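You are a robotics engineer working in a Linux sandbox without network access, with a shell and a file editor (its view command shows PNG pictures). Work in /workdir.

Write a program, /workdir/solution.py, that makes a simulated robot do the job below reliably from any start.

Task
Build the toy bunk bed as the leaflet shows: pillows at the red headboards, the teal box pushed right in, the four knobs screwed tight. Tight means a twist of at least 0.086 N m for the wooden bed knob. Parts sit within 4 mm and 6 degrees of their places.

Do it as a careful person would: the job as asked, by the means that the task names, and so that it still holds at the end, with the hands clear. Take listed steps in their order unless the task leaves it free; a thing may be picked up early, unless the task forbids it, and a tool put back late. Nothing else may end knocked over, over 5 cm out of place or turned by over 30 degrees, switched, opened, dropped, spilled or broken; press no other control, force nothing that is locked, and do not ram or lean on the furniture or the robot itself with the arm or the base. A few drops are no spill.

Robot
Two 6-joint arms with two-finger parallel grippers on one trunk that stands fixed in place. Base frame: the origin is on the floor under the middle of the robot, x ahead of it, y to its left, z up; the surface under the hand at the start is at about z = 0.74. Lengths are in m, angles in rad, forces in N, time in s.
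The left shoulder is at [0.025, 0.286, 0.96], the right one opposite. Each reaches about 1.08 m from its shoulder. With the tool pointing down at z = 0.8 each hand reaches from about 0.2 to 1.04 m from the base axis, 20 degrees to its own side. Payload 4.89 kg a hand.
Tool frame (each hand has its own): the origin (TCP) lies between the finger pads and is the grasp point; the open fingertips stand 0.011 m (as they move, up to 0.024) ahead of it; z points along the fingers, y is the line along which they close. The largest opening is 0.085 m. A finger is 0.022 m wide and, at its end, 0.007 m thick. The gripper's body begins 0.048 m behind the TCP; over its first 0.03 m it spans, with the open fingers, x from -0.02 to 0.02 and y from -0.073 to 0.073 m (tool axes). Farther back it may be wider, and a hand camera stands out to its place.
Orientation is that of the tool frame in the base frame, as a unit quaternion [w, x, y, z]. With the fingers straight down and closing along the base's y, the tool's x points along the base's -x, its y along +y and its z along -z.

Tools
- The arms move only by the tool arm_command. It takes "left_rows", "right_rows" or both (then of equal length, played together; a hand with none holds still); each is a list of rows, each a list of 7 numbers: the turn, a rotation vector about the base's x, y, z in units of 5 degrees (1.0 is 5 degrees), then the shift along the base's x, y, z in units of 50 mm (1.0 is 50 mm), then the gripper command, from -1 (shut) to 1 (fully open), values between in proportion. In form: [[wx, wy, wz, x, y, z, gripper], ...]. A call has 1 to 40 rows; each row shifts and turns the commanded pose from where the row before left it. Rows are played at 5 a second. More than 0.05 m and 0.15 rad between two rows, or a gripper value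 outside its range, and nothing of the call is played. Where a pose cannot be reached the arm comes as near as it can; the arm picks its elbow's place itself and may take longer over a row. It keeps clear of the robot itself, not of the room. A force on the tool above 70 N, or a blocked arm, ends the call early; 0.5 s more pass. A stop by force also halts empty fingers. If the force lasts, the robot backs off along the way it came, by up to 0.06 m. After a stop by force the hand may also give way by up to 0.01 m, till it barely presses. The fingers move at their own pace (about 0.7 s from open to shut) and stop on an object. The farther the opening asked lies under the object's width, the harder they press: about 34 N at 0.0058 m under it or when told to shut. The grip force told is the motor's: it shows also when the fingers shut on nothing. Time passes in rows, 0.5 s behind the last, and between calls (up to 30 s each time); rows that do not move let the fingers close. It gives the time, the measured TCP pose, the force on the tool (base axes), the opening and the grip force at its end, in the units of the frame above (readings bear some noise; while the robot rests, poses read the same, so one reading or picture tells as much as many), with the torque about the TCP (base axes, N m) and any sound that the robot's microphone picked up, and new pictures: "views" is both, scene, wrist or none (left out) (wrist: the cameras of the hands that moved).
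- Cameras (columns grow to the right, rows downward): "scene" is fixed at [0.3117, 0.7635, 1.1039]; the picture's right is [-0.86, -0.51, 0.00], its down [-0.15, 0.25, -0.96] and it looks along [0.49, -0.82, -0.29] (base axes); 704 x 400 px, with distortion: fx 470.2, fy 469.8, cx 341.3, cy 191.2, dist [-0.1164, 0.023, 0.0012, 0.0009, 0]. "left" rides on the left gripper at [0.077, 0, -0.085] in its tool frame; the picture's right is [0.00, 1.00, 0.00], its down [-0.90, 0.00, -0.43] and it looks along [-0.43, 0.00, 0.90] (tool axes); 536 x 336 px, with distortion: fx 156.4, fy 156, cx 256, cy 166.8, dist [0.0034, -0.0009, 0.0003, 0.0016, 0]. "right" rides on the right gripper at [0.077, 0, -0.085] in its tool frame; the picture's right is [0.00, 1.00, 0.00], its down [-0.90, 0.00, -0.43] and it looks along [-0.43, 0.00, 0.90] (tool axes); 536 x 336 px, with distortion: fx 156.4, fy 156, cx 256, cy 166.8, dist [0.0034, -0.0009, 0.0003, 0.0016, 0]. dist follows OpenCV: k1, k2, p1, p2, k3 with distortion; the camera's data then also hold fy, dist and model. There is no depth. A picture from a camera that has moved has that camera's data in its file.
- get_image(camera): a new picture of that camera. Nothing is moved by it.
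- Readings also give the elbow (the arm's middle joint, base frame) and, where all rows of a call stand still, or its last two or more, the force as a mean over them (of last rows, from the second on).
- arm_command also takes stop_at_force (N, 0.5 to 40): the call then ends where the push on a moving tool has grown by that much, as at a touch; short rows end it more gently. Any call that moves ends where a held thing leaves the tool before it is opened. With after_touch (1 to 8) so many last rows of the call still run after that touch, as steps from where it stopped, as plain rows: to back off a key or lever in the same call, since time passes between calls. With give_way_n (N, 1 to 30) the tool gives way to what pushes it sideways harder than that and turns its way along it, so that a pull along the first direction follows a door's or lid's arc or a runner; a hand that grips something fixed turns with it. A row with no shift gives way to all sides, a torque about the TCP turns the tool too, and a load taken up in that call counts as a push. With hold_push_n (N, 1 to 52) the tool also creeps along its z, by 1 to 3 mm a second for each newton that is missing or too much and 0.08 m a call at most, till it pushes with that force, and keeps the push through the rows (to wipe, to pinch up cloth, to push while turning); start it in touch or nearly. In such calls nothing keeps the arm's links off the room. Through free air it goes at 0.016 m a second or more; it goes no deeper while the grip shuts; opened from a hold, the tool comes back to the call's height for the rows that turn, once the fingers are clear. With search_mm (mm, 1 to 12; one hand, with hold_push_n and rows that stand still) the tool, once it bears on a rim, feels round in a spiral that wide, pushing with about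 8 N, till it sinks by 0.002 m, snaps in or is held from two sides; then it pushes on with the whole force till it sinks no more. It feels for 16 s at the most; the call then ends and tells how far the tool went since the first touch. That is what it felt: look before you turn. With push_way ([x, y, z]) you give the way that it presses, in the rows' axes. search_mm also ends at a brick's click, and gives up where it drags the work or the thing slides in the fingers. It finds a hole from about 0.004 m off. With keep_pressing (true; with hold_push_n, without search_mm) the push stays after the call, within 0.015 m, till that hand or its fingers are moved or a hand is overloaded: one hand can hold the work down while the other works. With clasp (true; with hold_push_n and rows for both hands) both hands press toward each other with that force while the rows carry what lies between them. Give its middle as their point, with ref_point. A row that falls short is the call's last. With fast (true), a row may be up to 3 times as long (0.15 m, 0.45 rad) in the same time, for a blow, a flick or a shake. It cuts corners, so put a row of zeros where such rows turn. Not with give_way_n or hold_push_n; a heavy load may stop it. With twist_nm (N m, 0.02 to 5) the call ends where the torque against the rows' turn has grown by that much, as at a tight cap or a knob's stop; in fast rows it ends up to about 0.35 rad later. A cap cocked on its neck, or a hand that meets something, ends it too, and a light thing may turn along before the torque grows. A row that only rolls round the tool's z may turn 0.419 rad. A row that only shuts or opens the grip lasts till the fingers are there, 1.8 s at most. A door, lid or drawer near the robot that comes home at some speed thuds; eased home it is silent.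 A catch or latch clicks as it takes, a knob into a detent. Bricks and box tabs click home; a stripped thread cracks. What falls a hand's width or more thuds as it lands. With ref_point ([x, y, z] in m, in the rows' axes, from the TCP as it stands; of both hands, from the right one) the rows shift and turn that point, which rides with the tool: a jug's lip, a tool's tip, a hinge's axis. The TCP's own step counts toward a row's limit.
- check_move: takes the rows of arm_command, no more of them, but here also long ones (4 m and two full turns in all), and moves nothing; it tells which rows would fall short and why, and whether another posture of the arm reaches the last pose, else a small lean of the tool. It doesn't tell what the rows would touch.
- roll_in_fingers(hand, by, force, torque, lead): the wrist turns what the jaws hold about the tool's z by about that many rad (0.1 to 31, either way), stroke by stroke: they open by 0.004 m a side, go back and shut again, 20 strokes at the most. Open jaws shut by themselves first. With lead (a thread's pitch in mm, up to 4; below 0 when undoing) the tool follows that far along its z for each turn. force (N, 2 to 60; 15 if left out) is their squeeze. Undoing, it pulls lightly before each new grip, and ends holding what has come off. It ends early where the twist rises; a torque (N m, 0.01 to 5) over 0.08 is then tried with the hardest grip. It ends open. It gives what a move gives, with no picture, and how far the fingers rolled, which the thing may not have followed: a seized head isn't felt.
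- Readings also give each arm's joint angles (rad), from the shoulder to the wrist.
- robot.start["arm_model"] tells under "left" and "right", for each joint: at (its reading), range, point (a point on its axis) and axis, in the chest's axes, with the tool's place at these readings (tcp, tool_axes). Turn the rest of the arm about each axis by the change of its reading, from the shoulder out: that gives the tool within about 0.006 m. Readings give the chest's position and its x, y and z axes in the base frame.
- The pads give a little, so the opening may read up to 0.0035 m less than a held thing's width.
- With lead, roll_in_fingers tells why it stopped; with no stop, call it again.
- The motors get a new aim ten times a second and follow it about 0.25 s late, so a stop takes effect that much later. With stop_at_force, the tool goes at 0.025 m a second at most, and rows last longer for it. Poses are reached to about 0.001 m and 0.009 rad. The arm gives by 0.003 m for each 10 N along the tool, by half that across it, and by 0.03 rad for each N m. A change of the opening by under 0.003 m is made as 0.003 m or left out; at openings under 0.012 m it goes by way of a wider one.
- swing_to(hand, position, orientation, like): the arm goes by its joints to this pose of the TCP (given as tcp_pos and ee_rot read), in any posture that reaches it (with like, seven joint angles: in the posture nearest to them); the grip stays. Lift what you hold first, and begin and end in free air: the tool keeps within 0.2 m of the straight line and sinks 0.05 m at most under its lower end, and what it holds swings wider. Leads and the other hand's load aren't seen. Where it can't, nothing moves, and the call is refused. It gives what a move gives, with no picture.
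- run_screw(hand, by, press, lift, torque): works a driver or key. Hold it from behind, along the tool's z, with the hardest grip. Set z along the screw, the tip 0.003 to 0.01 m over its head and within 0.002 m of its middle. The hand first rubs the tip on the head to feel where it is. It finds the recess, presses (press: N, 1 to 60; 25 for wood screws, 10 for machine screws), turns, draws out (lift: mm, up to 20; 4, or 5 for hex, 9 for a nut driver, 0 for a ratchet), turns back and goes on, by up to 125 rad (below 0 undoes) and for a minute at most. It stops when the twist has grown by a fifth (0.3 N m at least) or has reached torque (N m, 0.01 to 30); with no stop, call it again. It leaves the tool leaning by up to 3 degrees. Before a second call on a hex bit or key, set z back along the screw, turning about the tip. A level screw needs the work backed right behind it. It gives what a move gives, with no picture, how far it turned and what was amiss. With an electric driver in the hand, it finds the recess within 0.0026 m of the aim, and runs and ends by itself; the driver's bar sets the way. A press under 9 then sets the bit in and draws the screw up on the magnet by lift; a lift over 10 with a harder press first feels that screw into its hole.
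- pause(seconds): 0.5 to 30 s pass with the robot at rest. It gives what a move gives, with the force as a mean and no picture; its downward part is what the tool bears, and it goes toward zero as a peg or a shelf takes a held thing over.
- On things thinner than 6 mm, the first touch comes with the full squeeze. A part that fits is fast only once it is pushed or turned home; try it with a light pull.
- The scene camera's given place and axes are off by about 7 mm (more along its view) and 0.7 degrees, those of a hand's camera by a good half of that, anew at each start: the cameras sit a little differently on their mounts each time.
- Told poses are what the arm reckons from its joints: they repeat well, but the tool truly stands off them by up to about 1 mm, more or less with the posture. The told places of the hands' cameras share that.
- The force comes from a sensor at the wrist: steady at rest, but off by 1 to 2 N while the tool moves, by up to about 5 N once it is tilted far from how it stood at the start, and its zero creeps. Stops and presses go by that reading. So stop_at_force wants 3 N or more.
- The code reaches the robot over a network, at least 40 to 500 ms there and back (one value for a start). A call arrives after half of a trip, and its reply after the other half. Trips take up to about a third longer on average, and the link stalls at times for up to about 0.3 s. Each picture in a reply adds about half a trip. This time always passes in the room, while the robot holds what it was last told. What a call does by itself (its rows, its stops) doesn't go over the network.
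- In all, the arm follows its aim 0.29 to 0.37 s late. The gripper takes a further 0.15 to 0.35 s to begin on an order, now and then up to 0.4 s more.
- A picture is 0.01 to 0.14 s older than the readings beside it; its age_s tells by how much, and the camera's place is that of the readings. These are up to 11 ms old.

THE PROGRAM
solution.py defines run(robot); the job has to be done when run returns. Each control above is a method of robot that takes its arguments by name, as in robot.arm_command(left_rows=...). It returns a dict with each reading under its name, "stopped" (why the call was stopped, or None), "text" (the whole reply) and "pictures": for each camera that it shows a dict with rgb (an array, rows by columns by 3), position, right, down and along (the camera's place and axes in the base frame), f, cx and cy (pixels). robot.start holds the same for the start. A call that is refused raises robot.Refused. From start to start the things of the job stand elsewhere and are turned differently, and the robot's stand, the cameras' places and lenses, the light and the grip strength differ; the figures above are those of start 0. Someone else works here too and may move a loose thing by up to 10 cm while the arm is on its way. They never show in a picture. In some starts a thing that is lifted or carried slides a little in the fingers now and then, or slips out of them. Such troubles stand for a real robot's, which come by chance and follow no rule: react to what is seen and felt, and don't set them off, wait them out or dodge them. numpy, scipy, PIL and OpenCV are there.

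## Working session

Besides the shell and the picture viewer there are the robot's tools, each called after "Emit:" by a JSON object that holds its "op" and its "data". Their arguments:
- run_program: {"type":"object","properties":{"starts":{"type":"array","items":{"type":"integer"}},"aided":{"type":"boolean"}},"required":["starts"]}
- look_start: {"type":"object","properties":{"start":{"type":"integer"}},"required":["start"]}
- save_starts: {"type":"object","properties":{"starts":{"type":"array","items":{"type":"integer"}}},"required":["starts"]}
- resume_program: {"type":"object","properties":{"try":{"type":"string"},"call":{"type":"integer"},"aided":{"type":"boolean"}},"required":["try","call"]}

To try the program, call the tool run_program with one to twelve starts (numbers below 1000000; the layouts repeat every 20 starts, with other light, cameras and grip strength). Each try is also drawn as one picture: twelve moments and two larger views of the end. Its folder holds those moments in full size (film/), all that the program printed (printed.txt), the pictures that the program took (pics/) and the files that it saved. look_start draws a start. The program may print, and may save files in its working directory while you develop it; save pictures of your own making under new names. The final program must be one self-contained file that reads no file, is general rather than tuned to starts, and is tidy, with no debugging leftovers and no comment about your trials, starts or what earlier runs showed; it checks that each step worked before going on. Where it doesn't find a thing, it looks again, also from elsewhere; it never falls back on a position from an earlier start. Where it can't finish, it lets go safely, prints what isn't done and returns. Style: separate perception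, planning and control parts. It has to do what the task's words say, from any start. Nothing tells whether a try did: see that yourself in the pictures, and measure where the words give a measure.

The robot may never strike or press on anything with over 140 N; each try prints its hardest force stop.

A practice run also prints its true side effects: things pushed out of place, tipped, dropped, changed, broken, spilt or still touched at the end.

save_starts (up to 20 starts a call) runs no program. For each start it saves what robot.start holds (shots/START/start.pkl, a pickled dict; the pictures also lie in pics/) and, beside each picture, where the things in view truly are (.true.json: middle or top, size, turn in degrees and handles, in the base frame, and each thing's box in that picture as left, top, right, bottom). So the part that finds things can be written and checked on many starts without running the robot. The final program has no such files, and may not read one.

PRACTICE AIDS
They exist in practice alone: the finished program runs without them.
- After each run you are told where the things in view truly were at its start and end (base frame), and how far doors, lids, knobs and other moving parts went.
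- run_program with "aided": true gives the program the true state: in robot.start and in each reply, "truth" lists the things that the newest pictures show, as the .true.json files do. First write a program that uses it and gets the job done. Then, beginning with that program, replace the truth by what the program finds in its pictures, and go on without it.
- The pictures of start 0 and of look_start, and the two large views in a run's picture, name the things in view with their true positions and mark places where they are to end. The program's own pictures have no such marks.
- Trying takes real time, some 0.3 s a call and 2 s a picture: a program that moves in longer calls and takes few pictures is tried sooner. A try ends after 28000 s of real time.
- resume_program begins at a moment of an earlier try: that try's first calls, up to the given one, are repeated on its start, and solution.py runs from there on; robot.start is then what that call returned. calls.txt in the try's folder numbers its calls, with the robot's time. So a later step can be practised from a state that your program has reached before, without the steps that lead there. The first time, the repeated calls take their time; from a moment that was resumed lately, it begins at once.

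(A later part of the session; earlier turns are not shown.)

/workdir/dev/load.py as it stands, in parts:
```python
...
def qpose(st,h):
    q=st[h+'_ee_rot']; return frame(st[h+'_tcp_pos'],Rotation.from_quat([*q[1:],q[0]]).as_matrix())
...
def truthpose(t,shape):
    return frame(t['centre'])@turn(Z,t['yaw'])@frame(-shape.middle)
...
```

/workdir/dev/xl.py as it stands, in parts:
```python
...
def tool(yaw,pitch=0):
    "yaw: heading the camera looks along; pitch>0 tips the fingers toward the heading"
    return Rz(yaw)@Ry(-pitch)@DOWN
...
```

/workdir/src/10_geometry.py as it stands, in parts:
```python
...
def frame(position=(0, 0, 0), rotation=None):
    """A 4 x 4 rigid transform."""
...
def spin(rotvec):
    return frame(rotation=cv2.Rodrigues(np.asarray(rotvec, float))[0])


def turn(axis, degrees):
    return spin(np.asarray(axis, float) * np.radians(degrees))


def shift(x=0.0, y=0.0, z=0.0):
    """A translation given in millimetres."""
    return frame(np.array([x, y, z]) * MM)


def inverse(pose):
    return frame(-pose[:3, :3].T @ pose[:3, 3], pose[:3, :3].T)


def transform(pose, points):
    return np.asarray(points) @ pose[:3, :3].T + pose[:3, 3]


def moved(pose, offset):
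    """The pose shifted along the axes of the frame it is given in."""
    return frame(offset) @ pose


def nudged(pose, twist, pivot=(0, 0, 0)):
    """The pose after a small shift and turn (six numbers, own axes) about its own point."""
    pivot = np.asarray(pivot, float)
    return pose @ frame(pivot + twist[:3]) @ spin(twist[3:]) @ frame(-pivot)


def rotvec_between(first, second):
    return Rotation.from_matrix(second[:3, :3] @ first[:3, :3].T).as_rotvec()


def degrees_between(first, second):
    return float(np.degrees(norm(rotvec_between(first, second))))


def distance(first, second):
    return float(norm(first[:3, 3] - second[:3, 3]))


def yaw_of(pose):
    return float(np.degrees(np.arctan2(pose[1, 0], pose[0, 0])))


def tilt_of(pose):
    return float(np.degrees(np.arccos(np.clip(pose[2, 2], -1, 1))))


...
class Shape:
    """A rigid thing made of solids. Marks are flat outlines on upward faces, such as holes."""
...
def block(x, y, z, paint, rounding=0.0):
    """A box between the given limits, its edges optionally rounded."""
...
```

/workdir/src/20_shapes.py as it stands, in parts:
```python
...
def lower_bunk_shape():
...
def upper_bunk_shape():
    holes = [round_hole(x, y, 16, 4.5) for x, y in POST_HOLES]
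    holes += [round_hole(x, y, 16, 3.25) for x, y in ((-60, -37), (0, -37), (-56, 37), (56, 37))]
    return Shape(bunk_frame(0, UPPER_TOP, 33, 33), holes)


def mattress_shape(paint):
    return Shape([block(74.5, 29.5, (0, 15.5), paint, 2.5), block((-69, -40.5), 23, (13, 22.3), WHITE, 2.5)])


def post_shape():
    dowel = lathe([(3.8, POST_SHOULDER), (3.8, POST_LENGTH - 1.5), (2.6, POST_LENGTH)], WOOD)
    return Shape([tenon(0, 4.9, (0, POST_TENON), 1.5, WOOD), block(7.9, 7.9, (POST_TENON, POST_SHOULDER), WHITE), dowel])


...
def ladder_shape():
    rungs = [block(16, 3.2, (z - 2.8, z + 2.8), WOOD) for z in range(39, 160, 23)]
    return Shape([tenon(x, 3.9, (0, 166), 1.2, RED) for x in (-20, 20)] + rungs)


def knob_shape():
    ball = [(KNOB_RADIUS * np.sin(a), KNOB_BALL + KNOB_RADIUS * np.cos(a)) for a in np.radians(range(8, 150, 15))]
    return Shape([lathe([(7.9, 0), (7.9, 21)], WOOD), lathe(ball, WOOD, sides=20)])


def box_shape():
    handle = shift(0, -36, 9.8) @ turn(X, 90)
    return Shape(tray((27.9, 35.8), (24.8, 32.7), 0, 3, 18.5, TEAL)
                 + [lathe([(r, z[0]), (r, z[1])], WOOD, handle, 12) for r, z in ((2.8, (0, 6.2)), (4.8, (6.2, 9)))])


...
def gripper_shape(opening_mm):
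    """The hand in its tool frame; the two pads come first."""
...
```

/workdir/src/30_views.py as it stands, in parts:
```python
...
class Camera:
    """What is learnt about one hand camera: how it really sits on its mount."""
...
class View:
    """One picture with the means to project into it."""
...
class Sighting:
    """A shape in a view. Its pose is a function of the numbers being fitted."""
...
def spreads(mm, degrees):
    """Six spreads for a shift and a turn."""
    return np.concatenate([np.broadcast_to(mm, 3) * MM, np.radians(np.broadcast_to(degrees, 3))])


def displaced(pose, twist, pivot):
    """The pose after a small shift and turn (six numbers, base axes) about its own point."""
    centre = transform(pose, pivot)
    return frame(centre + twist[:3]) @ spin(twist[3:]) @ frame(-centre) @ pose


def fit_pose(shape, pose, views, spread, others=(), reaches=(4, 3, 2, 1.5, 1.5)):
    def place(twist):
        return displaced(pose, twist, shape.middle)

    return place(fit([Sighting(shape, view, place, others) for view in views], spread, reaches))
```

View /workdir/v/a.png

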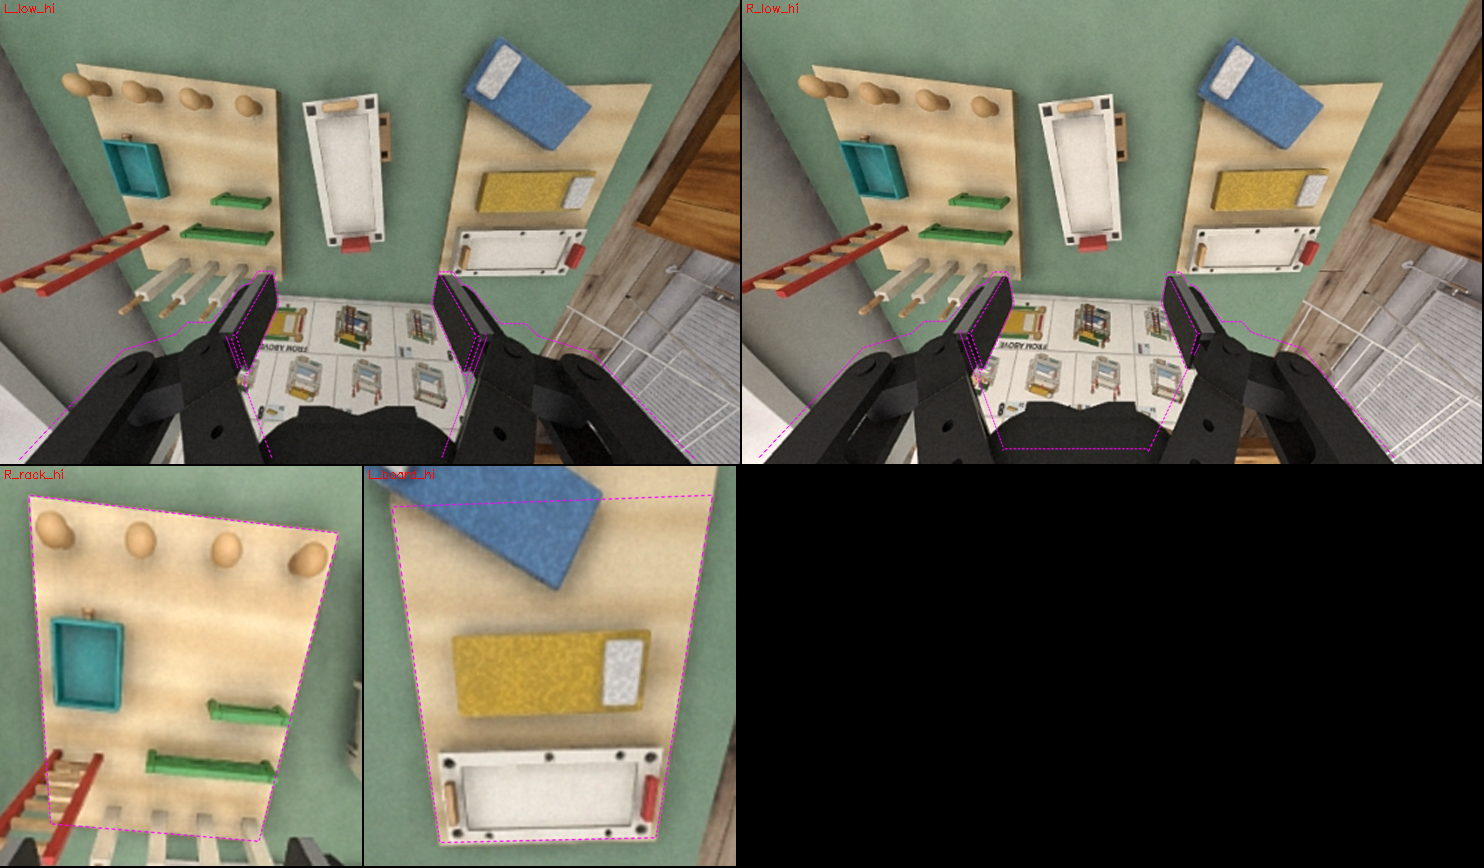

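```bash
cd /workdir; sed -i 's/palm = plates(19.5, .*/palm = plates(19.5, [(0, -52), (17, -52), (30, -60), (38, -76), (38, -100), (0, -100)])/' src/20_shapes.py
cat > src/50_arm.py <<'EOF'
# ======================================================================================
# Planning: the arms' reach
# ======================================================================================

FINGERS_DOWN = turn(Y, 180)
ROLL_LIMIT = 172


def hand_pose(position, heading=0.0, pitch=0.0):
    """A tool pose whose camera looks along a heading; pitch tips the fingers that way from straight down."""
    return frame(position) @ turn(Z, heading) @ turn(Y, -pitch) @ FINGERS_DOWN


@dataclass
class Posture:
    angles: np.ndarray      # swing of the shoulder, pitch and lean of the wrist, roll of the tool (degrees)
    elbow: float            # bend of the elbow (degrees)
    chain: np.ndarray       # shoulder, elbow, three wrist points and the hand's root

    @staticmethod
    def orientation(angles):
        swing, pitch, lean, roll = angles
        return turn(Z, swing) @ turn(Y, pitch) @ turn(X, lean) @ turn(Z, roll) @ FINGERS_DOWN

    def spine(self):
        """Points along the forearm and the wrist."""
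        return np.vstack([np.linspace(a, b, 6) for a, b in zip(self.chain[1:], self.chain[2:])])


class Kinematics:
    """One arm's inverse kinematics, elbow up and wrist down."""

    def __init__(self, start, side):
        chest = frame(start["chest position"], np.array(start["chest axes"]).T)
        model = start["arm_model"][side]
        base, _, _, elbow, wrist, knuckle, flange = transform(chest, model["point"])
        lateral = chest[:3, :3] @ model["axis"][1]
        tool_z = chest[:3, :3] @ np.array(model["tool_axes"])[2]
        centre = flange + tool_z * (tool_z @ (knuckle - flange))
        self.base = base
        self.upper_arm, self.forearm = norm(elbow - base), norm(wrist - elbow)
        self.offset, self.wrist = lateral @ (knuckle - base), norm(centre - knuckle)
        self.hand = norm(transform(chest, model["tcp"]) - centre)

    def posture(self, pose):
        """The posture that reaches a tool pose with room to spare, or None."""
        centre = pose[:3, 3] - self.hand * pose[:3, 2]
        across = centre - self.base
        if norm(across[:2]) < 0.22:
            return None
        swing = np.degrees(np.arctan2(across[1], across[0]) - np.arcsin(self.offset / norm(across[:2])))
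        wrist_turn = (turn(Z, -swing) @ pose @ FINGERS_DOWN)[:3, :3]
        pitch, lean, roll = np.degrees([np.arctan2(wrist_turn[0, 2], wrist_turn[2, 2]),
                                        np.arcsin(np.clip(-wrist_turn[1, 2], -1, 1)),
                                        np.arctan2(wrist_turn[1, 0], wrist_turn[1, 1])])
        outward, lateral = turn(Z, swing)[:3, :2].T
        knuckle = centre - self.wrist * (turn(Z, swing) @ turn(Y, pitch))[:3, 0]
        wrist = knuckle - self.offset * lateral
        out, up = outward @ (wrist - self.base), wrist[2] - self.base[2]
        a, b = self.upper_arm, self.forearm
        bend = np.arccos(np.clip((out * out + up * up - a * a - b * b) / (2 * a * b), -1, 1))
        shoulder = np.arctan2(out, up) - np.arctan2(b * np.sin(bend), a + b * np.cos(bend))
        fold = np.degrees(shoulder + bend) - pitch
        if not (18 < np.degrees(bend) < 152 and 25 < fold < 203 and abs(lean) < 72 and abs(roll) < ROLL_LIMIT):
            return None
        elbow = self.base + a * (np.sin(shoulder) * outward + np.cos(shoulder) * Z)
        chain = np.array([self.base, elbow, wrist, knuckle, centre, centre + 0.06 * pose[:3, 2]])
        return Posture(np.array([swing, pitch, lean, roll]), float(np.degrees(bend)), chain)

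    def path(self, start, goal, stride=0.04, stride_degrees=7.0):
        """Poses along a straight line, turning the way the wrist can."""
        first, last = self.posture(start), self.posture(goal)
        by_joints = first is not None and last is not None and norm(last.angles - first.angles) > 20
        sweep = np.abs(last.angles - first.angles).sum() if by_joints else degrees_between(start, goal)
        count = int(max(1, np.ceil(distance(start, goal) / stride), np.ceil(sweep / stride_degrees)))
        poses = []
        for share in np.arange(1, count + 1) / count:
            if by_joints:
                rotation = Posture.orientation(first.angles + share * (last.angles - first.angles))
            else:
                rotation = spin(share * rotvec_between(start, goal)) @ start
            poses.append(frame(start[:3, 3] + share * (goal[:3, 3] - start[:3, 3]), rotation[:3, :3]))
        return poses
EOF
cat > dev/xh.py <<'EOF'
exec(open('/workdir/dev/load.py').read())
class XH:
    """experiment hand"""
    LOG=[]
    def __init__(s,robot,side,shared):
        s.r=robot; s.side=side; s.sh=shared; s.kin=Kinematics(pickle.load(open('/workdir/shots/0/start.pkl','rb')),side); s.cam=Camera()
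        s.g=-1 if s.v('grasp_force')>10 else min(1,s.v('opening')/0.0425-1); s.seen=None
    def v(s,k): return s.sh['st'][s.side+'_'+k]
    @property
    def pose(s): return qpose(s.sh['st'],s.side)
    def call(s,fn,**k):
        st=s.sh['st']=getattr(s.r,fn)(**k)
        ex=[l for l in st['text'].split('\n') if not l.startswith(('left_','right_','chest','clock','left joints','right joints'))]
        if ex: print('    >',' | '.join(ex)[:420])
        return st
    def rows(s,rows,**k): return s.call('arm_command',**{s.side+'_rows':[[float(x) for x in r] for r in rows]},**k)
    def follow(s,poses,start=None,**k):
        P=[s.pose if start is None else start]+poses
        rows=[[*np.degrees(rotvec_between(a,b))/5,*(b-a)[:3,3]/0.05,s.g] for a,b in zip(P,P[1:])]
        for i in range(0,len(rows),40):
            if s.rows(rows[i:i+40],**k)['stopped']: break
    def go(s,*goals,stride=0.04,**k):
        P=[s.pose]
        for g in goals: P+=s.kin.path(P[-1],g,stride)
        s.follow(P[1:],**k)
    def over(s,g,z=1.0,**k):
        a=s.pose.copy(); a[2,3]=max(z,a[2,3]); b=g.copy(); b[2,3]=max(z,b[2,3]); s.go(a,b,g,**k)
    def by(s,x=0,y=0,z=0,**k): s.go(shift(x,y,z)@s.pose,**k)
    def still(s,n=1,**k): return s.rows([[0]*6+[s.g]]*n,**k)
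    def grip(s,w): s.g=float(np.clip(w/42.5-1,-1,1)); s.still()
    def show(s,t=''):
        P=s.pose; print(t,s.sh['st']['clock'],(P[:3,3]*1000).round(1),Rotation.from_matrix((P@FINGERS_DOWN)[:3,:3]).as_euler('ZYX',degrees=True).round(1),'F',s.v('force'),'T',s.v('wrist_torque'),'o',s.v('opening'),s.v('grasp_force'))
    def pic(s,name=''):
        r=s.r.get_image(camera=s.side); P=r['pictures'][s.side]; st=s.sh['st']
        v=View(P,s.cam,[(gripper_shape(round(st[h+'_opening']*1000)),qpose(st,h)) for h in('left','right')]); v.name=name; v.truth=r.get('truth')
        XH.LOG.append(dict(name=name or str(len(XH.LOG)),hand=s.side,pic=P,truth=r.get('truth'),st={k:x for k,x in st.items() if k not in('pictures','text')}))
        pickle.dump(XH.LOG,open('log.pkl','wb')); return v
    def eye(s,target,heading,pitch,dist,z=0.97,name=''):
        R=hand_pose((0,0,0),heading,pitch); P=moved(R,np.array(target)-R[:3,:3]@(dist*np.array([-0.2,0,0.98])+CAMERA_MOUNT[:3,3]))
        s.over(P,z); s.still(); return s.pic(name)
def hands(robot):
    sh={'st':robot.start if 'left_tcp_pos' in robot.start else robot.pause(seconds=0.5)}; return XH(robot,'left',sh),XH(robot,'right',sh)
def tp(v,name,shape,k=0): return truthpose([t for t in v.truth if name in t['name']][k],shape)
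def ps(P): return f'{(P[:3,3]*1000).round(2)} yaw {yaw_of(P):.2f} tilt {tilt_of(P):.2f}'
def calib(h,views,shape,P):
    for reaches in((8,6,4,3,2),(2,1.5,1.5)):
        c=h.cam.correction
        x=fit([Sighting(shape,v,lambda x,v=v:v.pose@inverse(nudged(v.pose,x[6:]))@displaced(P,x[:6],shape.middle)) for v in views],np.r_[spreads((10,10,5),(0.01,0.01,5)),spreads(5,0.5)],reaches)
        P=displaced(P,x[:6],shape.middle); h.cam.correction=nudged(c,x[6:])
    print('calib',h.side,h.cam.correction[:3,3]*1000,np.degrees(rotvec_between(np.eye(4),h.cam.correction)),ps(P)); return P
LOW,UP,POST,KNOB,BOX,LAD=lower_bunk_shape(),upper_bunk_shape(),post_shape(),knob_shape(),box_shape(),ladder_shape()
FLAT=spreads((10,10,3),(0,0,5))
EOF
cat > solution.py <<'EOF'
exec(open('/workdir/dev/xh.py').read())
def run(robot):
    L,R=hands(robot)
    L.cam.correction,R.cam.correction=pickle.load(open('/workdir/dev/cam9.pkl','rb'))
    print(L.kin.posture(L.pose),L.v('joint angles'),vars(L.kin))
    R.go(hand_pose((0.4,-0.33,1.05)))
    v=L.eye((0.611,0.09,0.78),0,0,0.18); P=fit_pose(LOW,tp(v,'lower',LOW),[v],FLAT); print('lower',ps(P))
    G=hand_pose((-0.086,0,0.074),90)
    L.grip(35); L.over(P@G,0.88); L.show('at'); L.grip(0); L.show('shut'); L.still(4); print(L.v('mean force')); L.by(z=50,stride=0.015); L.still(6); L.show('up'); print(L.v('mean force'))
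    v=L.pic('lowheld'); Q=fit_pose(LOW,v.tool@inverse(G),[v],spreads(5,5)); print('in hand',ps(G@inverse(v.tool)@Q))
    S=frame((0.47,0.13,0.7395))@turn(Z,-90)
    L.go(shift(z=50)@S@G,shift(z=8)@S@G); L.by(z=-12,stop_at_force=4,stride=0.002); L.show('down'); L.grip(35); L.by(z=60)
    L.grip(85)
    c=S[:3,3]+(0,0,0.04)
    vs=[L.eye(c,a,p,0.17,0.8) for a,p in((-90,0),(0,0),(90,0),(-60,30))]; P=calib(L,vs,LOW,S)
    L.over(hand_pose((0.4,0.42,1.0)))
    vs=[R.eye(c,a,p,0.17,0.9) for a,p in((-90,0),(0,0),(90,0),(0,30))]; P=calib(R,vs,LOW,S)
    pickle.dump((L.cam.correction,R.cam.correction),open('/workdir/dev/cam9b.pkl','wb'))
    v=R.eye((0.59,-0.198,0.77),0,0,0.16); B=fit_pose(BOX,tp(v,'box',BOX),[v],FLAT); print('box',ps(B))
    G=hand_pose((0,-0.02,0.0255),90)
    R.grip(72); R.go(shift(z=35)@B@G,B@G); R.show('at box'); R.grip(0); R.show('shut')
    slot=P@shift(-40,-7,0)
    R.over(slot@shift(0,-85,15)@G,0.87); R.still(); v=R.pic('boxheld'); Q=fit_pose(BOX,v.tool@inverse(G),[v],spreads(3,3)); print('in hand',ps(G@inverse(v.tool)@Q))
    print('bed',ps(fit_pose(LOW,P,[v],FLAT,[(BOX,Q)])))
    R.by(z=-10); R.by(z=-9,stop_at_force=3,stride=0.001); R.show('table'); R.still(4); R.show('still'); print('expected z',(slot@G)[2,3])
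    R.go(slot@shift(0,-78,1)@G); R.show('before')
    R.go(slot@shift(0,-40,1)@G,stop_at_force=4,stride=0.004); R.show('in'); v=R.pic('boxin')
    print('bed',ps(fit_pose(LOW,P,[v],FLAT)))
    R.grip(70); R.by(z=50); R.grip(0); R.go(slot@hand_pose((0,-0.105,0.075),90),slot@hand_pose((0,-0.105,0.029),90)); R.show('behind'); R.pic('behind')
EOF
```

```text
(no output)
```

Emit:
{"op": "run_program", "data": {"starts": [9], "aided": true}}

```text
start 9: the program ran to its end; ended at 118 s after 61 calls; force stops 0; side effects: none; picture: runs/006_start9/film.png
truly, at the start (base frame, m): lower toy bunk middle [0.611, 0.094, 0.779], turned -173.0 degrees; upper toy bunk middle [0.731, 0.356, 0.765], turned -88.0 degrees; blue toy mattress middle [0.515, 0.303, 0.76], turned 63.0 degrees; yellow toy mattress middle [0.63, 0.353, 0.76], turned -88.0 degrees; toy bed post middle [0.771, -0.047, 0.81], turned -96.0 degrees; toy bed post middle [0.767, -0.095, 0.81], turned -96.0 degrees; toy bed post middle [0.762, -0.142, 0.81], turned -96.0 degrees; toy bed post middle [0.757, -0.19, 0.81], turned -96.0 degrees; long guard rail middle [0.695, -0.092, 0.775], turned -96.0 degrees; short guard rail middle [0.642, -0.062, 0.775], turned -96.0 degrees; toy ladder middle [0.692, -0.221, 0.83], turned -96.0 degrees; toy bed box middle [0.599, -0.198, 0.773], turned -96.0 degrees; wooden bed knob middle [0.528, -0.03, 0.782], turned -96.0 degrees; wooden bed knob middle [0.522, -0.09, 0.782], turned -96.0 degrees; wooden bed knob middle [0.516, -0.15, 0.782], turned -96.0 degrees; wooden bed knob middle [0.51, -0.209, 0.782], turned -96.0 degrees
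truly, at the end (base frame, m): lower toy bunk middle [0.462, 0.129, 0.779], turned -90.0 degrees; upper toy bunk middle [0.731, 0.357, 0.765], turned -89.0 degrees; blue toy mattress middle [0.517, 0.31, 0.76], turned 62.0 degrees; yellow toy mattress middle [0.63, 0.354, 0.76], turned -89.0 degrees; toy bed post middle [0.771, -0.047, 0.81], turned -96.0 degrees; toy bed post middle [0.767, -0.095, 0.81], turned -96.0 degrees; toy bed post middle [0.762, -0.142, 0.81], turned -96.0 degrees; toy bed post middle [0.757, -0.19, 0.81], turned -96.0 degrees; long guard rail middle [0.695, -0.092, 0.775], turned -96.0 degrees; short guard rail middle [0.642, -0.062, 0.775], turned -96.0 degrees; toy ladder middle [0.692, -0.221, 0.83], turned -96.0 degrees; toy bed box middle [0.42, 0.169, 0.75], turned -90.0 degrees; wooden bed knob middle [0.528, -0.03, 0.782], turned -96.0 degrees; wooden bed knob middle [0.522, -0.09, 0.782], turned -96.0 degrees; wooden bed knob middle [0.516, -0.15, 0.782], turned -96.0 degrees; wooden bed knob middle [0.51, -0.209, 0.782], turned -96.0 degrees
 , 0.42 , 0.96 ],
       [0.074, 0.417, 1.385],
       [0.455, 0.342, 1.335],
       [0.429, 0.21 , 1.335],
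       [0.527, 0.191, 1.335],
       [0.527, 0.191, 1.275]])) [0.194, 0.031, 0.0, 1.667, 1.698, 1.576, 0.192] {'base': array([0.06, 0.42, 0.96]), 'upper_arm': np.float64(0.4250595606106053), 'forearm': np.float64(0.39196473827047756), 'offset': np.float64(-0.13400954536038157), 'wrist': np.float64(0.10008198703578833), 'hand': np.float64(0.24204449310500914)}
lower [612.87  86.82 739.07] yaw -173.54 tilt 0.00
at 11.8 [698.2  96.9 812.3] [-83.3  -0.2  -0.1] F [-0.6, -0.4, 1.0] T [0.05, -0.07, 0.0] o 0.0348 0.0
shut 13.4 [698.2  97.1 812.4] [-83.3  -0.3  -0. ] F [-0.1, -0.5, 1.9] T [0.24, 0.05, 0.04] o 0.008 33.4
[-0.3, -0.06, 1.03]
up 18.9 [698.6  96.9 862.5] [-83.4   0.   -0.3] F [0.0, 0.0, -2.6] T [0.03, -0.24, -0.01] o 0.008 33.8
[-0.1, -0.03, -2.47]
in hand [-0.2  -0.03  0.24] yaw -0.20 tilt 0.53
    > stopped in row 7 (left hand): the force on the tool changed by as much as was asked; the commanded pose now lies on the row's line, as far along as the tool got
down 25.5 [469.8 215.3 813.1] [ 0.  -0.1  0. ] F [-0.1, -0.4, -2.1] T [0.2, -0.01, -0.02] o 0.008 33.8
calib left [-1.228 -2.248  3.784] [ 0.184  0.199 -0.458] [470.54 129.85 739.11] yaw -89.90 tilt 0.00
calib right [ 4.076 -3.969 -0.617] [-0.143  0.345 -0.039] [469.98 129.09 739.39] yaw -89.88 tilt 0.00
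box [ 603.12 -198.64  761.93] yaw -95.78 tilt 0.00
at box 94.5 [ 582.3 -196.8  788. ] [-6.  -0.1  0.3] F [-0.3, -0.2, 0.2] T [0.03, -0.04, 0.0] o 0.0724 0.0
shut 96.7 [ 582.8 -196.6  788.2] [-6.   0.   0.3] F [0.0, -0.5, 0.2] T [0.07, 0.0, -0.01] o 0.056 34.2
in hand [ 0.13  2.08 -0.07] yaw -0.02 tilt 0.59
bed [470.95 128.52 739.16] yaw -90.13 tilt 0.00
    > stopped in row 8 (right hand): the force on the tool changed by as much as was asked; the commanded pose now lies on the row's line, as far along as the tool got
table 105.9 [358.6 169.7 765.4] [ 0.3 -0.1 -0.2] F [0.4, -0.2, 0.8] T [0.05, 0.04, 0.0] o 0.056 34.1
still 107.5 [358.6 169.7 765.4] [ 0.3 -0.1 -0.2] F [0.1, -0.1, 0.6] T [0.04, 0.01, 0.0] o 0.056 34.0
expected z 0.7648938825611339
before 108.6 [364.3 168.6 765.5] [-0.2  0.1  0.2] F [-0.2, -0.7, -0.3] T [0.1, -0.01, -0.01] o 0.056 34.2
in 111.4 [403.9 168.5 765.7] [ 0.2  0.  -0.2] F [-0.1, -0.3, 0.2] T [0.03, -0.01, 0.0] o 0.056 34.3
bed [470.33 128.87 739.4 ] yaw -90.03 tilt 0.00
behind 118.0 [357.9 168.7 768.1] [0.3 0.2 0.2] F [-0.1, -0.5, 0.3] T [0.07, 0.0, 0.02] o 0.0 26.7
```

```bash
cd /workdir; cat > solution.py <<'EOF'
exec(open('/workdir/dev/xh.py').read())
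def run(robot):
    L,R=hands(robot)
    L.cam.correction,R.cam.correction=pickle.load(open('/workdir/dev/cam9b.pkl','rb'))
    P=frame((0.46998,0.12909,0.7394))@turn(Z,-89.88)
    R.go(P@hand_pose((-0.04,-0.118,0.029),90,15)); 
    R.by(x=35,stride=0.005,stop_at_force=3); R.show('p')
    B=P@shift(-40,-20,0)
    for k in range(6):
        R.by(x=4,stride=0.002); R.still(3); R.show('p'); print(R.v('mean force'))
        v=R.pic(f'push{k}'); P2=fit_pose(LOW,P,[v],FLAT); print('  bed',ps(P2),[t['centre'] for t in v.truth if 'box' in t['name'] or 'lower' in t['name']]); P=P2
    R.by(x=-10); R.by(z=80); v=R.eye(P[:3,3]+(-0.03,0,0.02),0,30,0.15,0.8,'front')
    B=fit_pose(BOX,tp(v,'box',BOX),[v],spreads((3,3,0.3),(0,0,1)),[(LOW,P)]); print('box in bed',ps(inverse(P)@B))
    R.over(hand_pose((0.45,-0.25,1.0)))
    M=mattress_shape(BLUE)
    v=L.eye((0.517,0.31,0.76),63,0,0.17); B=fit_pose(M,tp(v,'blue',M),[v],FLAT); print('blue',ps(B))
    G=hand_pose((0,0,0.028),0)
    L.grip(78); L.go(shift(z=35)@B@G,B@G); L.show('at'); L.grip(56); L.show('56'); L.grip(52); L.show('52'); L.grip(0); L.show('shut')
    slot=P@shift(0,0,38.3)
    L.over(slot@shift(0,0,30)@G,0.88); L.still(); v=L.pic('mheld'); Q=fit_pose(M,v.tool@inverse(G),[v],spreads(3,3)); print('in hand',ps(G@inverse(v.tool)@Q))
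    P=fit_pose(LOW,P,[v],FLAT,[(M,Q)]); print('bed',ps(P)); slot=P@shift(0,0,38.3)
    L.go(slot@shift(0,0,8)@G); L.by(z=-12,stop_at_force=5,stride=0.002); L.show('down'); print('expected',(slot@G)[:3,3])
    L.grip(72); L.by(z=60); v=L.pic('mdone'); Q=fit_pose(M,slot,[v],spreads(3,3),[(LOW,P)]); print('mattress in bed',ps(inverse(P)@Q))
    L.over(hand_pose((0.47,0.33,0.87),-90,50),0.95)
    rack=[(Shape([block(2000,2000,(0,762),BOARD)]),np.eye(4))]
    v=R.eye((0.765,-0.1,0.81),0,20,0.2); v2=R.eye((0.765,-0.07,0.81),0,0,0.2); posts=[fit_pose(POST,tp(v,'post',POST,k),[v,v2],spreads(3,(1,1,3)),rack) for k in range(4)]
    for p in posts: print('post',ps(p))
    pickle.dump(posts,open('/workdir/dev/posts9.pkl','wb'))
    G=hand_pose((0,0,0.100),90,20); B=posts[0]; B=frame(transform(B,(0,0,0.09)))@turn(Z,-95.7)@shift(z=-90)
    R.grip(28); R.over(B@G,0.92); R.show('at'); R.grip(0); R.show('shut'); R.by(z=25,stride=0.01)
    P=frame((0,-0.0007,0))@P; slot=P@shift(-86,34,LOWER_TOP-POST_TENON)
    R.over(slot@shift(0,0,40)@G,0.95); R.still(); v=R.pic('pheld'); v2=L.pic('pheldL')
    for vv in(v,v2):
        Q=fit_pose(POST,v.tool@inverse(G),[vv],spreads(3,3)); print('in hand',ps(G@inverse(v.tool)@Q)); print('bed',ps(fit_pose(LOW,P,[vv],FLAT,[(POST,Q),(M,P@shift(z=38.3))])))
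    P=fit_pose(LOW,P,[v],FLAT,[(POST,Q),(M,P@shift(z=38.3))]); slot=P@shift(-86,34,LOWER_TOP-POST_TENON); print('expected',(slot@G)[:3,3]*1000)
    R.go(slot@shift(0,0,21)@G); R.show('above')
    for k in range(8):
        R.by(z=-25 if k==0 else -3,stop_at_force=5,stride=0.002); R.show('down')
EOF
```

```text
(no output)
```

Emit:
{"op": "resume_program", "data": {"try": "006_start9", "call": 60, "aided": true}}

```text
start 9: the program ran to its end; ended at 221 s after 66 calls; force stops 0; side effects: bb post0 is still touched; picture: runs/007_start9/film.png
truly, at the start (base frame, m): lower toy bunk middle [0.611, 0.094, 0.779], turned -173.0 degrees; upper toy bunk middle [0.731, 0.356, 0.765], turned -88.0 degrees; blue toy mattress middle [0.515, 0.303, 0.76], turned 63.0 degrees; yellow toy mattress middle [0.63, 0.353, 0.76], turned -88.0 degrees; toy bed post middle [0.771, -0.047, 0.81], turned -96.0 degrees; toy bed post middle [0.767, -0.095, 0.81], turned -96.0 degrees; toy bed post middle [0.762, -0.142, 0.81], turned -96.0 degrees; toy bed post middle [0.757, -0.19, 0.81], turned -96.0 degrees; long guard rail middle [0.695, -0.092, 0.775], turned -96.0 degrees; short guard rail middle [0.642, -0.062, 0.775], turned -96.0 degrees; toy ladder middle [0.692, -0.221, 0.83], turned -96.0 degrees; toy bed box middle [0.599, -0.198, 0.773], turned -96.0 degrees; wooden bed knob middle [0.528, -0.03, 0.782], turned -96.0 degrees; wooden bed knob middle [0.522, -0.09, 0.782], turned -96.0 degrees; wooden bed knob middle [0.516, -0.15, 0.782], turned -96.0 degrees; wooden bed knob middle [0.51, -0.209, 0.782], turned -96.0 degrees
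truly, at the end (base frame, m): lower toy bunk middle [0.468, 0.128, 0.779], turned -92.0 degrees; upper toy bunk middle [0.731, 0.357, 0.765], turned -89.0 degrees; blue toy mattress middle [0.477, 0.129, 0.79], turned -92.0 degrees; yellow toy mattress middle [0.63, 0.354, 0.76], turned -89.0 degrees; toy bed post middle [0.513, 0.213, 0.836], turned -92.0 degrees; toy bed post middle [0.767, -0.095, 0.81], turned -96.0 degrees; toy bed post middle [0.762, -0.142, 0.81], turned -96.0 degrees; toy bed post middle [0.757, -0.19, 0.81], turned -96.0 degrees; long guard rail middle [0.695, -0.092, 0.775], turned -96.0 degrees; short guard rail middle [0.642, -0.062, 0.775], turned -96.0 degrees; toy ladder middle [0.692, -0.221, 0.83], turned -96.0 degrees; toy bed box middle [0.467, 0.168, 0.75], turned -92.0 degrees; wooden bed knob middle [0.528, -0.03, 0.782], turned -96.0 degrees; wooden bed knob middle [0.522, -0.09, 0.782], turned -96.0 degrees; wooden bed knob middle [0.516, -0.15, 0.782], turned -96.0 degrees; wooden bed knob middle [0.51, -0.209, 0.782], turned -96.0 degrees
ed pose now lies on the row's line, as far along as the tool got
down 177.2 [477.3 128.3 806.2] [-92.4   0.4  -0.3] F [-0.2, -1.1, 1.4] T [0.13, -0.03, -0.02] o 0.0593 32.1
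expected [0.477 0.129 0.806]
mattress in bed [-1.43 -0.28 39.85] yaw -0.06 tilt 0.32
post [771.37 -46.33 744.54] yaw -95.76 tilt 0.18
post [766.76 -94.32 744.34] yaw -94.86 tilt 0.12
post [ 761.73 -142.25  743.82] yaw -95.07 tilt 0.10
post [ 757.04 -190.21  743.97] yaw -95.06 tilt 0.12
at 199.8 [771.8 -47.1 844.7] [ -5.5 -19.5   0.1] F [0.4, -0.8, 0.9] T [0.11, 0.1, 0.06] o 0.0279 0.1
shut 201.2 [771.8 -47.  844.5] [ -5.3 -19.7  -0.4] F [0.5, -0.4, 0.8] T [0.06, 0.06, 0.03] o 0.016 33.7
in hand [ 0.21  0.98 -0.1 ] yaw 0.93 tilt 0.46
bed [476.36 127.9  739.21] yaw -92.03 tilt 0.00
in hand [ 0.88 -0.55  0.  ] yaw 0.47 tilt 0.40
bed [474.29 127.32 737.6 ] yaw -92.64 tilt 0.00
expected [513.371 212.642 865.009]
above 209.4 [513.3 212.6 886.4] [ -2.  -20.1   0.4] F [0.6, -0.5, 1.0] T [0.07, 0.13, 0.03] o 0.016 33.4
    > stopped in row 5 (right hand): the force on the tool changed by as much as was asked; the commanded pose now lies on the row's line, as far along as the tool got
down 211.2 [513.7 212.2 882.4] [ -2.  -20.1   0.4] F [0.8, -0.6, 1.9] T [0.0, 0.21, 0.02] o 0.016 34.0
    > stopped in row 2 (right hand): the force on the tool changed by as much as was asked; the commanded pose now lies on the row's line, as far along as the tool got
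down 212.8 [513.4 212.6 882.3] [ -1.9 -20.2  -0. ] F [0.4, -0.3, 1.3] T [-0.03, 0.08, 0.01] o 0.016 33.7
    > stopped in row 2 (right hand): the force on the tool changed by as much as was asked; the commanded pose now lies on the row's line, as far along as the tool got
down 214.2 [513.5 212.4 882. ] [ -2.  -20.2  -0.1] F [0.6, -0.4, 1.7] T [-0.03, 0.13, 0.01] o 0.016 33.9
    > stopped in row 2 (right hand): the force on the tool changed by as much as was asked; the commanded pose now lies on the row's line, as far along as the tool got
down 215.7 [513.5 212.3 881.8] [ -1.9 -20.2  -0. ] F [0.4, -0.2, 1.1] T [-0.03, 0.1, 0.02] o 0.016 34.1
down 216.9 [513.6 212.1 879.2] [ -1.9 -20.2  -0. ] F [0.8, 0.3, 1.1] T [-0.05, 0.16, 0.0] o 0.016 33.8
down 218.1 [513.5 212.1 875.9] [ -1.9 -20.2  -0. ] F [0.8, -0.1, 1.3] T [0.02, 0.17, 0.03] o 0.016 34.4
down 219.4 [513.4 212.1 872.9] [ -1.9 -20.2  -0. ] F [0.7, 0.0, 0.9] T [-0.01, 0.14, 0.02] o 0.016 33.5
down 220.6 [513.2 212.8 869.9] [ -2.  -20.2  -0.1] F [0.8, -0.6, 1.0] T [-0.03, 0.14, 0.01] o 0.016 33.6
```

```bash
cd /workdir; ls runs; cut -c1-150 runs/007*/printed.txt | head -48
```

```text
002_start0
003_start8
004_start8
005_start9
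006_start9
007_start9
p 121.7 [387.  169.  768.9] [  0.  -15.2  -0.1] F [-0.1, -0.7, 1.1] T [0.09, 0.03, 0.02] o 0.0 26.8
p 124.6 [391.3 168.7 768.9] [  0.  -15.3   0. ] F [0.0, -0.3, 1.0] T [0.04, 0.03, 0.02] o 0.0 26.7
[0.0, -0.32, 0.83]
  bed [470.9  128.61 739.18] yaw -90.06 tilt 0.00 [[0.462, 0.129, 0.779], [0.449, 0.169, 0.75]]
p 127.9 [394.7 168.6 768.9] [  0.  -15.3   0. ] F [0.1, -0.2, 0.4] T [0.04, 0.04, 0.01] o 0.0 26.5
[0.11, -0.39, 0.49]
  bed [470.14 129.07 739.32] yaw -89.77 tilt 0.00 [[0.462, 0.129, 0.779], [0.452, 0.169, 0.75]]
p 131.2 [398.5 169.  768.8] [  0.  -15.3   0. ] F [0.1, -0.4, 0.7] T [0.05, 0.04, 0.02] o 0.0 26.5
[0.08, -0.46, 0.5]
  bed [470.4  129.1  739.56] yaw -89.77 tilt 0.00 [[0.462, 0.129, 0.779], [0.455, 0.169, 0.75]]
p 134.4 [402.8 168.6 768.9] [  0.  -15.3  -0.1] F [0.1, -0.3, 0.7] T [0.03, 0.04, 0.03] o 0.0 26.8
[-0.06, -0.36, 0.65]
  bed [470.39 129.27 739.43] yaw -89.86 tilt 0.00 [[0.462, 0.129, 0.779], [0.46, 0.169, 0.75]]
p 137.7 [406.1 169.1 768.7] [  0.  -15.2  -0.1] F [-0.8, -0.3, 0.7] T [0.0, 0.04, -0.01] o 0.0 26.7
[-0.72, -0.26, 0.63]
  bed [472.89 128.82 739.43] yaw -90.72 tilt 0.00 [[0.465, 0.129, 0.779], [0.463, 0.168, 0.75]]
p 141.0 [410.2 168.5 769. ] [  0.  -15.3  -0.1] F [0.2, -0.8, 0.2] T [0.07, 0.05, 0.03] o 0.0 26.4
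[0.11, -0.97, 0.37]
  bed [476.38 128.11 739.4 ] yaw -92.04 tilt 0.00 [[0.468, 0.128, 0.779], [0.467, 0.168, 0.75]]
box in bed [-39.56  -5.45   1.37] yaw -0.03 tilt 0.00
blue [516.67 311.47 747.92] yaw 61.70 tilt 0.00
at 161.7 [516.1 311.6 776.2] [61.8  0.2 -0.1] F [0.1, -0.5, 0.7] T [0.06, 0.02, 0.0] o 0.0781 0.2
56 163.7 [516.  311.4 776. ] [61.8  0.1 -0.1] F [0.1, -0.1, 0.3] T [0.01, -0.01, -0.01] o 0.0593 9.7
52 165.1 [516.  311.4 776.1] [61.8  0.1 -0.1] F [-0.4, -0.2, 0.4] T [0.02, -0.06, 0.0] o 0.0593 32.6
shut 166.2 [516.  311.4 776.1] [61.8  0.1 -0.1] F [-0.3, -0.4, 0.7] T [0.05, -0.06, 0.0] o 0.0593 32.1
in hand [0.64 0.07 0.04] yaw 0.48 tilt 0.76
bed [476.94 128.81 739.46] yaw -92.17 tilt 0.00
    > stopped in row 7 (left hand): the force on the tool changed by as much as was asked; the commanded pose now lies on the row's line, as far along
down 177.2 [477.3 128.3 806.2] [-92.4   0.4  -0.3] F [-0.2, -1.1, 1.4] T [0.13, -0.03, -0.02] o 0.0593 32.1
expected [0.477 0.129 0.806]
mattress in bed [-1.43 -0.28 39.85] yaw -0.06 tilt 0.32
post [771.37 -46.33 744.54] yaw -95.76 tilt 0.18
post [766.76 -94.32 744.34] yaw -94.86 tilt 0.12
post [ 761.73 -142.25  743.82] yaw -95.07 tilt 0.10
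post [ 757.04 -190.21  743.97] yaw -95.06 tilt 0.12
at 199.8 [771.8 -47.1 844.7] [ -5.5 -19.5   0.1] F [0.4, -0.8, 0.9] T [0.11, 0.1, 0.06] o 0.0279 0.1
shut 201.2 [771.8 -47.  844.5] [ -5.3 -19.7  -0.4] F [0.5, -0.4, 0.8] T [0.06, 0.06, 0.03] o 0.016 33.7
in hand [ 0.21  0.98 -0.1 ] yaw 0.93 tilt 0.46
bed [476.36 127.9  739.21] yaw -92.03 tilt 0.00
in hand [ 0.88 -0.55  0.  ] yaw 0.47 tilt 0.40
bed [474.29 127.32 737.6 ] yaw -92.64 tilt 0.00
expected [513.371 212.642 865.009]
above 209.4 [513.3 212.6 886.4] [ -2.  -20.1   0.4] F [0.6, -0.5, 1.0] T [0.07, 0.13, 0.03] o 0.016 33.4
    > stopped in row 5 (right hand): the force on the tool changed by as much as was asked; the commanded pose now lies on the row's line, as far alon
down 211.2 [513.7 212.2 882.4] [ -2.  -20.1   0.4] F [0.8, -0.6, 1.9] T [0.0, 0.21, 0.02] o 0.016 34.0
    > stopped in row 2 (right hand): the force on the tool changed by as much as was asked; the commanded pose now lies on the row's line, as far alon
down 212.8 [513.4 212.6 882.3] [ -1.9 -20.2  -0. ] F [0.4, -0.3, 1.3] T [-0.03, 0.08, 0.01] o 0.016 33.7
    > stopped in row 2 (right hand): the force on the tool changed by as much as was asked; the commanded pose now lies on the row's line, as far alon
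```

```bash
cd /workdir; tail -2 runs/007_start9/calls.txt; sed -i "s/if ex: print('    >',' | '.join(ex)\[:420\])/if ex: print('    >',' | '.join(ex).replace('the force on the tool changed by as much as was asked','FORCE').replace(\"; the commanded pose now lies on the row's line, as far along as the tool got\",'')[:420])/" dev/xh.py; cat > solution.py <<'EOF'
exec(open('/workdir/dev/xh.py').read())
def run(robot):
    L,R=hands(robot)
    L.cam.correction,R.cam.correction=pickle.load(open('/workdir/dev/cam9.pkl','rb'))
    P=frame((0.47636,0.1279,0.7394))@turn(Z,-92.03); M=mattress_shape(BLUE)
    for k in range(8):
        R.rows([[0,0,0,0,0,-0.04,R.g]]); R.show('down')
    for k in range(7):
        R.rows([[0,0,0,0,0,0.04,R.g]]); R.show('up')
    R.rows([[0,0,0,0,0,-0.04,R.g]]*7); R.show('down'); R.rows([[0,0,0,0,0,0.04,R.g]]*5); R.show('up')
    R.grip(30); R.by(z=60)
    posts=pickle.load(open('/workdir/dev/posts9.pkl','rb'))
    oth=lambda k:[(M,P@shift(z=38.3))]+[(POST,P@shift(*POST_HOLES[j],LOWER_TOP-POST_TENON)) for j in range(k)]
    for k,off,pitch in((1,(2,0),20),(2,(0,2.5),10),(3,(1,1),0)):
        G=hand_pose((0,0,0.100 if pitch>10 else 0.106),90 if k<3 else 0,pitch); B=frame(transform(posts[k],(0,0,0.09)))@turn(Z,-95.7)@shift(z=-90)
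        if k==3: G=hand_pose((0,0,0.106),-90,0)
        R.grip(26); R.over(B@G,0.96); R.show('at'); R.grip(0); R.by(z=25,stride=0.01)
        slot=P@shift(*POST_HOLES[k],LOWER_TOP-POST_TENON)@turn(Z,180*(k==3))
        R.over(slot@shift(0,0,25)@G,1.03); R.still(); v=R.pic('pheld'); v2=L.pic('pheldL')
        Q=fit_pose(POST,v.tool@inverse(G),[v],spreads(3,3)); print('in hand',ps(G@inverse(v.tool)@Q))
        P=fit_pose(LOW,P,[v],FLAT,[(POST,Q)]+oth(k)); print('bed',ps(P)); slot=P@shift(*POST_HOLES[k],LOWER_TOP-POST_TENON)@turn(Z,180*(k==3)); print('expected',(slot@G)[:3,3]*1000)
        R.go(shift(*off,20)@slot@G); R.show('above'); t=time.time()
        R.still(1,hold_push_n=30,search_mm=4,push_way=[0,0,-1]); R.show('searched'); print(time.time()-t)
        R.grip(28); R.by(z=50); v=R.pic(); P=fit_pose(LOW,P,[v],FLAT,oth(k+1)); print('bed',ps(P))
EOF
```

```text
125 219.4 s arm_command
126 220.6 s arm_command
```

Emit:
{"op": "resume_program", "data": {"try": "007_start9", "call": 126, "aided": true}}

```text
start 9: the program ran to its end; ended at 355 s after 60 calls; force stops 0; side effects: none; picture: runs/008_start9/film.png
truly, at the start (base frame, m): lower toy bunk middle [0.611, 0.094, 0.779], turned -173.0 degrees; upper toy bunk middle [0.731, 0.356, 0.765], turned -88.0 degrees; blue toy mattress middle [0.515, 0.303, 0.76], turned 63.0 degrees; yellow toy mattress middle [0.63, 0.353, 0.76], turned -88.0 degrees; toy bed post middle [0.771, -0.047, 0.81], turned -96.0 degrees; toy bed post middle [0.767, -0.095, 0.81], turned -96.0 degrees; toy bed post middle [0.762, -0.142, 0.81], turned -96.0 degrees; toy bed post middle [0.757, -0.19, 0.81], turned -96.0 degrees; long guard rail middle [0.695, -0.092, 0.775], turned -96.0 degrees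; short guard rail middle [0.642, -0.062, 0.775], turned -96.0 degrees; toy ladder middle [0.692, -0.221, 0.83], turned -96.0 degrees; toy bed box middle [0.599, -0.198, 0.773], turned -96.0 degrees; wooden bed knob middle [0.528, -0.03, 0.782], turned -96.0 degrees; wooden bed knob middle [0.522, -0.09, 0.782], turned -96.0 degrees; wooden bed knob middle [0.516, -0.15, 0.782], turned -96.0 degrees; wooden bed knob middle [0.51, -0.209, 0.782], turned -96.0 degrees
truly, at the end (base frame, m): lower toy bunk middle [0.467, 0.128, 0.779], turned -92.0 degrees; upper toy bunk middle [0.731, 0.357, 0.765], turned -89.0 degrees; blue toy mattress middle [0.476, 0.128, 0.79], turned -92.0 degrees; yellow toy mattress middle [0.63, 0.354, 0.76], turned -89.0 degrees; toy bed post middle [0.512, 0.213, 0.831], turned -92.0 degrees; toy bed post middle [0.507, 0.041, 0.831], turned -92.0 degrees; toy bed post middle [0.445, 0.215, 0.831], turned -92.0 degrees; toy bed post middle [0.438, 0.043, 0.831], turned 88.0 degrees; long guard rail middle [0.695, -0.092, 0.775], turned -96.0 degrees; short guard rail middle [0.642, -0.062, 0.775], turned -96.0 degrees; toy ladder middle [0.692, -0.221, 0.83], turned -96.0 degrees; toy bed box middle [0.466, 0.168, 0.75], turned -92.0 degrees; wooden bed knob middle [0.528, -0.03, 0.782], turned -96.0 degrees; wooden bed knob middle [0.522, -0.09, 0.782], turned -96.0 degrees; wooden bed knob middle [0.516, -0.15, 0.782], turned -96.0 degrees; wooden bed knob middle [0.51, -0.209, 0.782], turned -96.0 degrees
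2.  -20.4   0.1] F [1.4, -0.2, 2.7] T [-0.01, 0.06, 0.02] o 0.016 33.7
up 235.0 [513.3 212.8 865.6] [ -1.9 -20.   -0. ] F [0.8, 0.1, 0.6] T [0.04, 0.06, 0.02] o 0.016 33.9
up 236.0 [513.6 212.7 868.1] [ -1.9 -20.   -0. ] F [0.5, -0.3, 0.6] T [0.05, 0.09, 0.02] o 0.016 34.0
down 238.2 [513.4 213.2 865.2] [ -2.  -20.4   0. ] F [-1.9, -4.2, 21.6] T [-0.18, 0.19, 0.02] o 0.016 33.9
up 240.1 [513.6 213.2 865.3] [ -1.8 -20.2  -0.1] F [0.2, -1.3, 4.7] T [-0.02, 0.07, 0.05] o 0.016 33.5
at 248.8 [766.2 -94.2 844.1] [ -5.5 -19.9   0. ] F [0.7, 0.1, 1.1] T [0.01, 0.14, 0.02] o 0.0256 0.0
in hand [ 0.65  1.71 -0.27] yaw 0.30 tilt 0.95
bed [475.68 128.5  739.12] yaw -91.68 tilt 0.00
expected [507.135  41.536 864.917]
above 258.8 [509.1  41.8 885.6] [ -1.9 -20.2  -0. ] F [0.9, -0.1, 1.2] T [0.02, 0.17, 0.02] o 0.016 33.4
    > the right tool went since the first touch: [-0.0041, -0.0024, -0.0486]
searched 271.8 [504.9  39.5 834.5] [ -1.8 -22.8   0.2] F [-0.6, 1.8, 25.5] T [-0.05, 0.16, -0.02] o 0.016 33.6
22.881422996520996
bed [475.1  127.55 739.18] yaw -92.26 tilt 0.00
at 280.3 [ 761.4 -142.1  850. ] [-6.  -9.9 -0.2] F [0.6, -0.4, 1.0] T [0.06, 0.1, 0.03] o 0.0276 0.1
in hand [0.75 0.89 0.56] yaw -0.16 tilt 0.72
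bed [475.6  127.28 739.33] yaw -92.23 tilt 0.00
expected [444.968 214.541 871.134]
above 290.9 [445.1 216.9 890.9] [ -2.4 -10.2   0.1] F [0.2, 0.1, 0.8] T [0.01, 0.05, 0.02] o 0.016 33.3
    > the right tool went since the first touch: [-0.0024, -0.0037, -0.0424] | stopped in row 1 (right hand): it sank and bears again, or is held from two sides; the commanded pose is now the measured one
searched 303.6 [442.6 212.9 846.2] [ -2.4 -11.1  -0.1] F [1.2, -0.1, 2.7] T [0.01, 0.22, 0.02] o 0.016 33.9
20.452715158462524
bed [475.38 126.51 739.26] yaw -91.65 tilt 0.00
at 318.3 [ 759.4 -190.4  849.3] [174.4   0.1   0.1] F [0.4, 0.2, 0.7] T [-0.04, 0.06, 0.0] o 0.0276 0.0
in hand [ 0.72 -0.87 -1.69] yaw 0.44 tilt 0.47
bed [475.03 127.01 739.55] yaw -91.66 tilt 0.00
expected [438.545  42.029 871.354]
above 334.2 [438.9  42.7 891.5] [-1.8 -0.2  0. ] F [0.5, 0.1, 0.7] T [-0.01, 0.07, 0.01] o 0.016 33.3
    > the right tool went since the first touch: [-0.0033, -0.0002, -0.0412] | stopped in row 1 (right hand): it sank and bears again, or is held from two sides; the commanded pose is now the measured one
searched 351.9 [435.9  42.6 847.2] [-1.9 -0.7 -0.1] F [0.7, -0.3, 3.5] T [0.01, 0.14, 0.02] o 0.016 34.1
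32.75122141838074
bed [475.63 128.58 739.07] yaw -91.70 tilt 0.00
```

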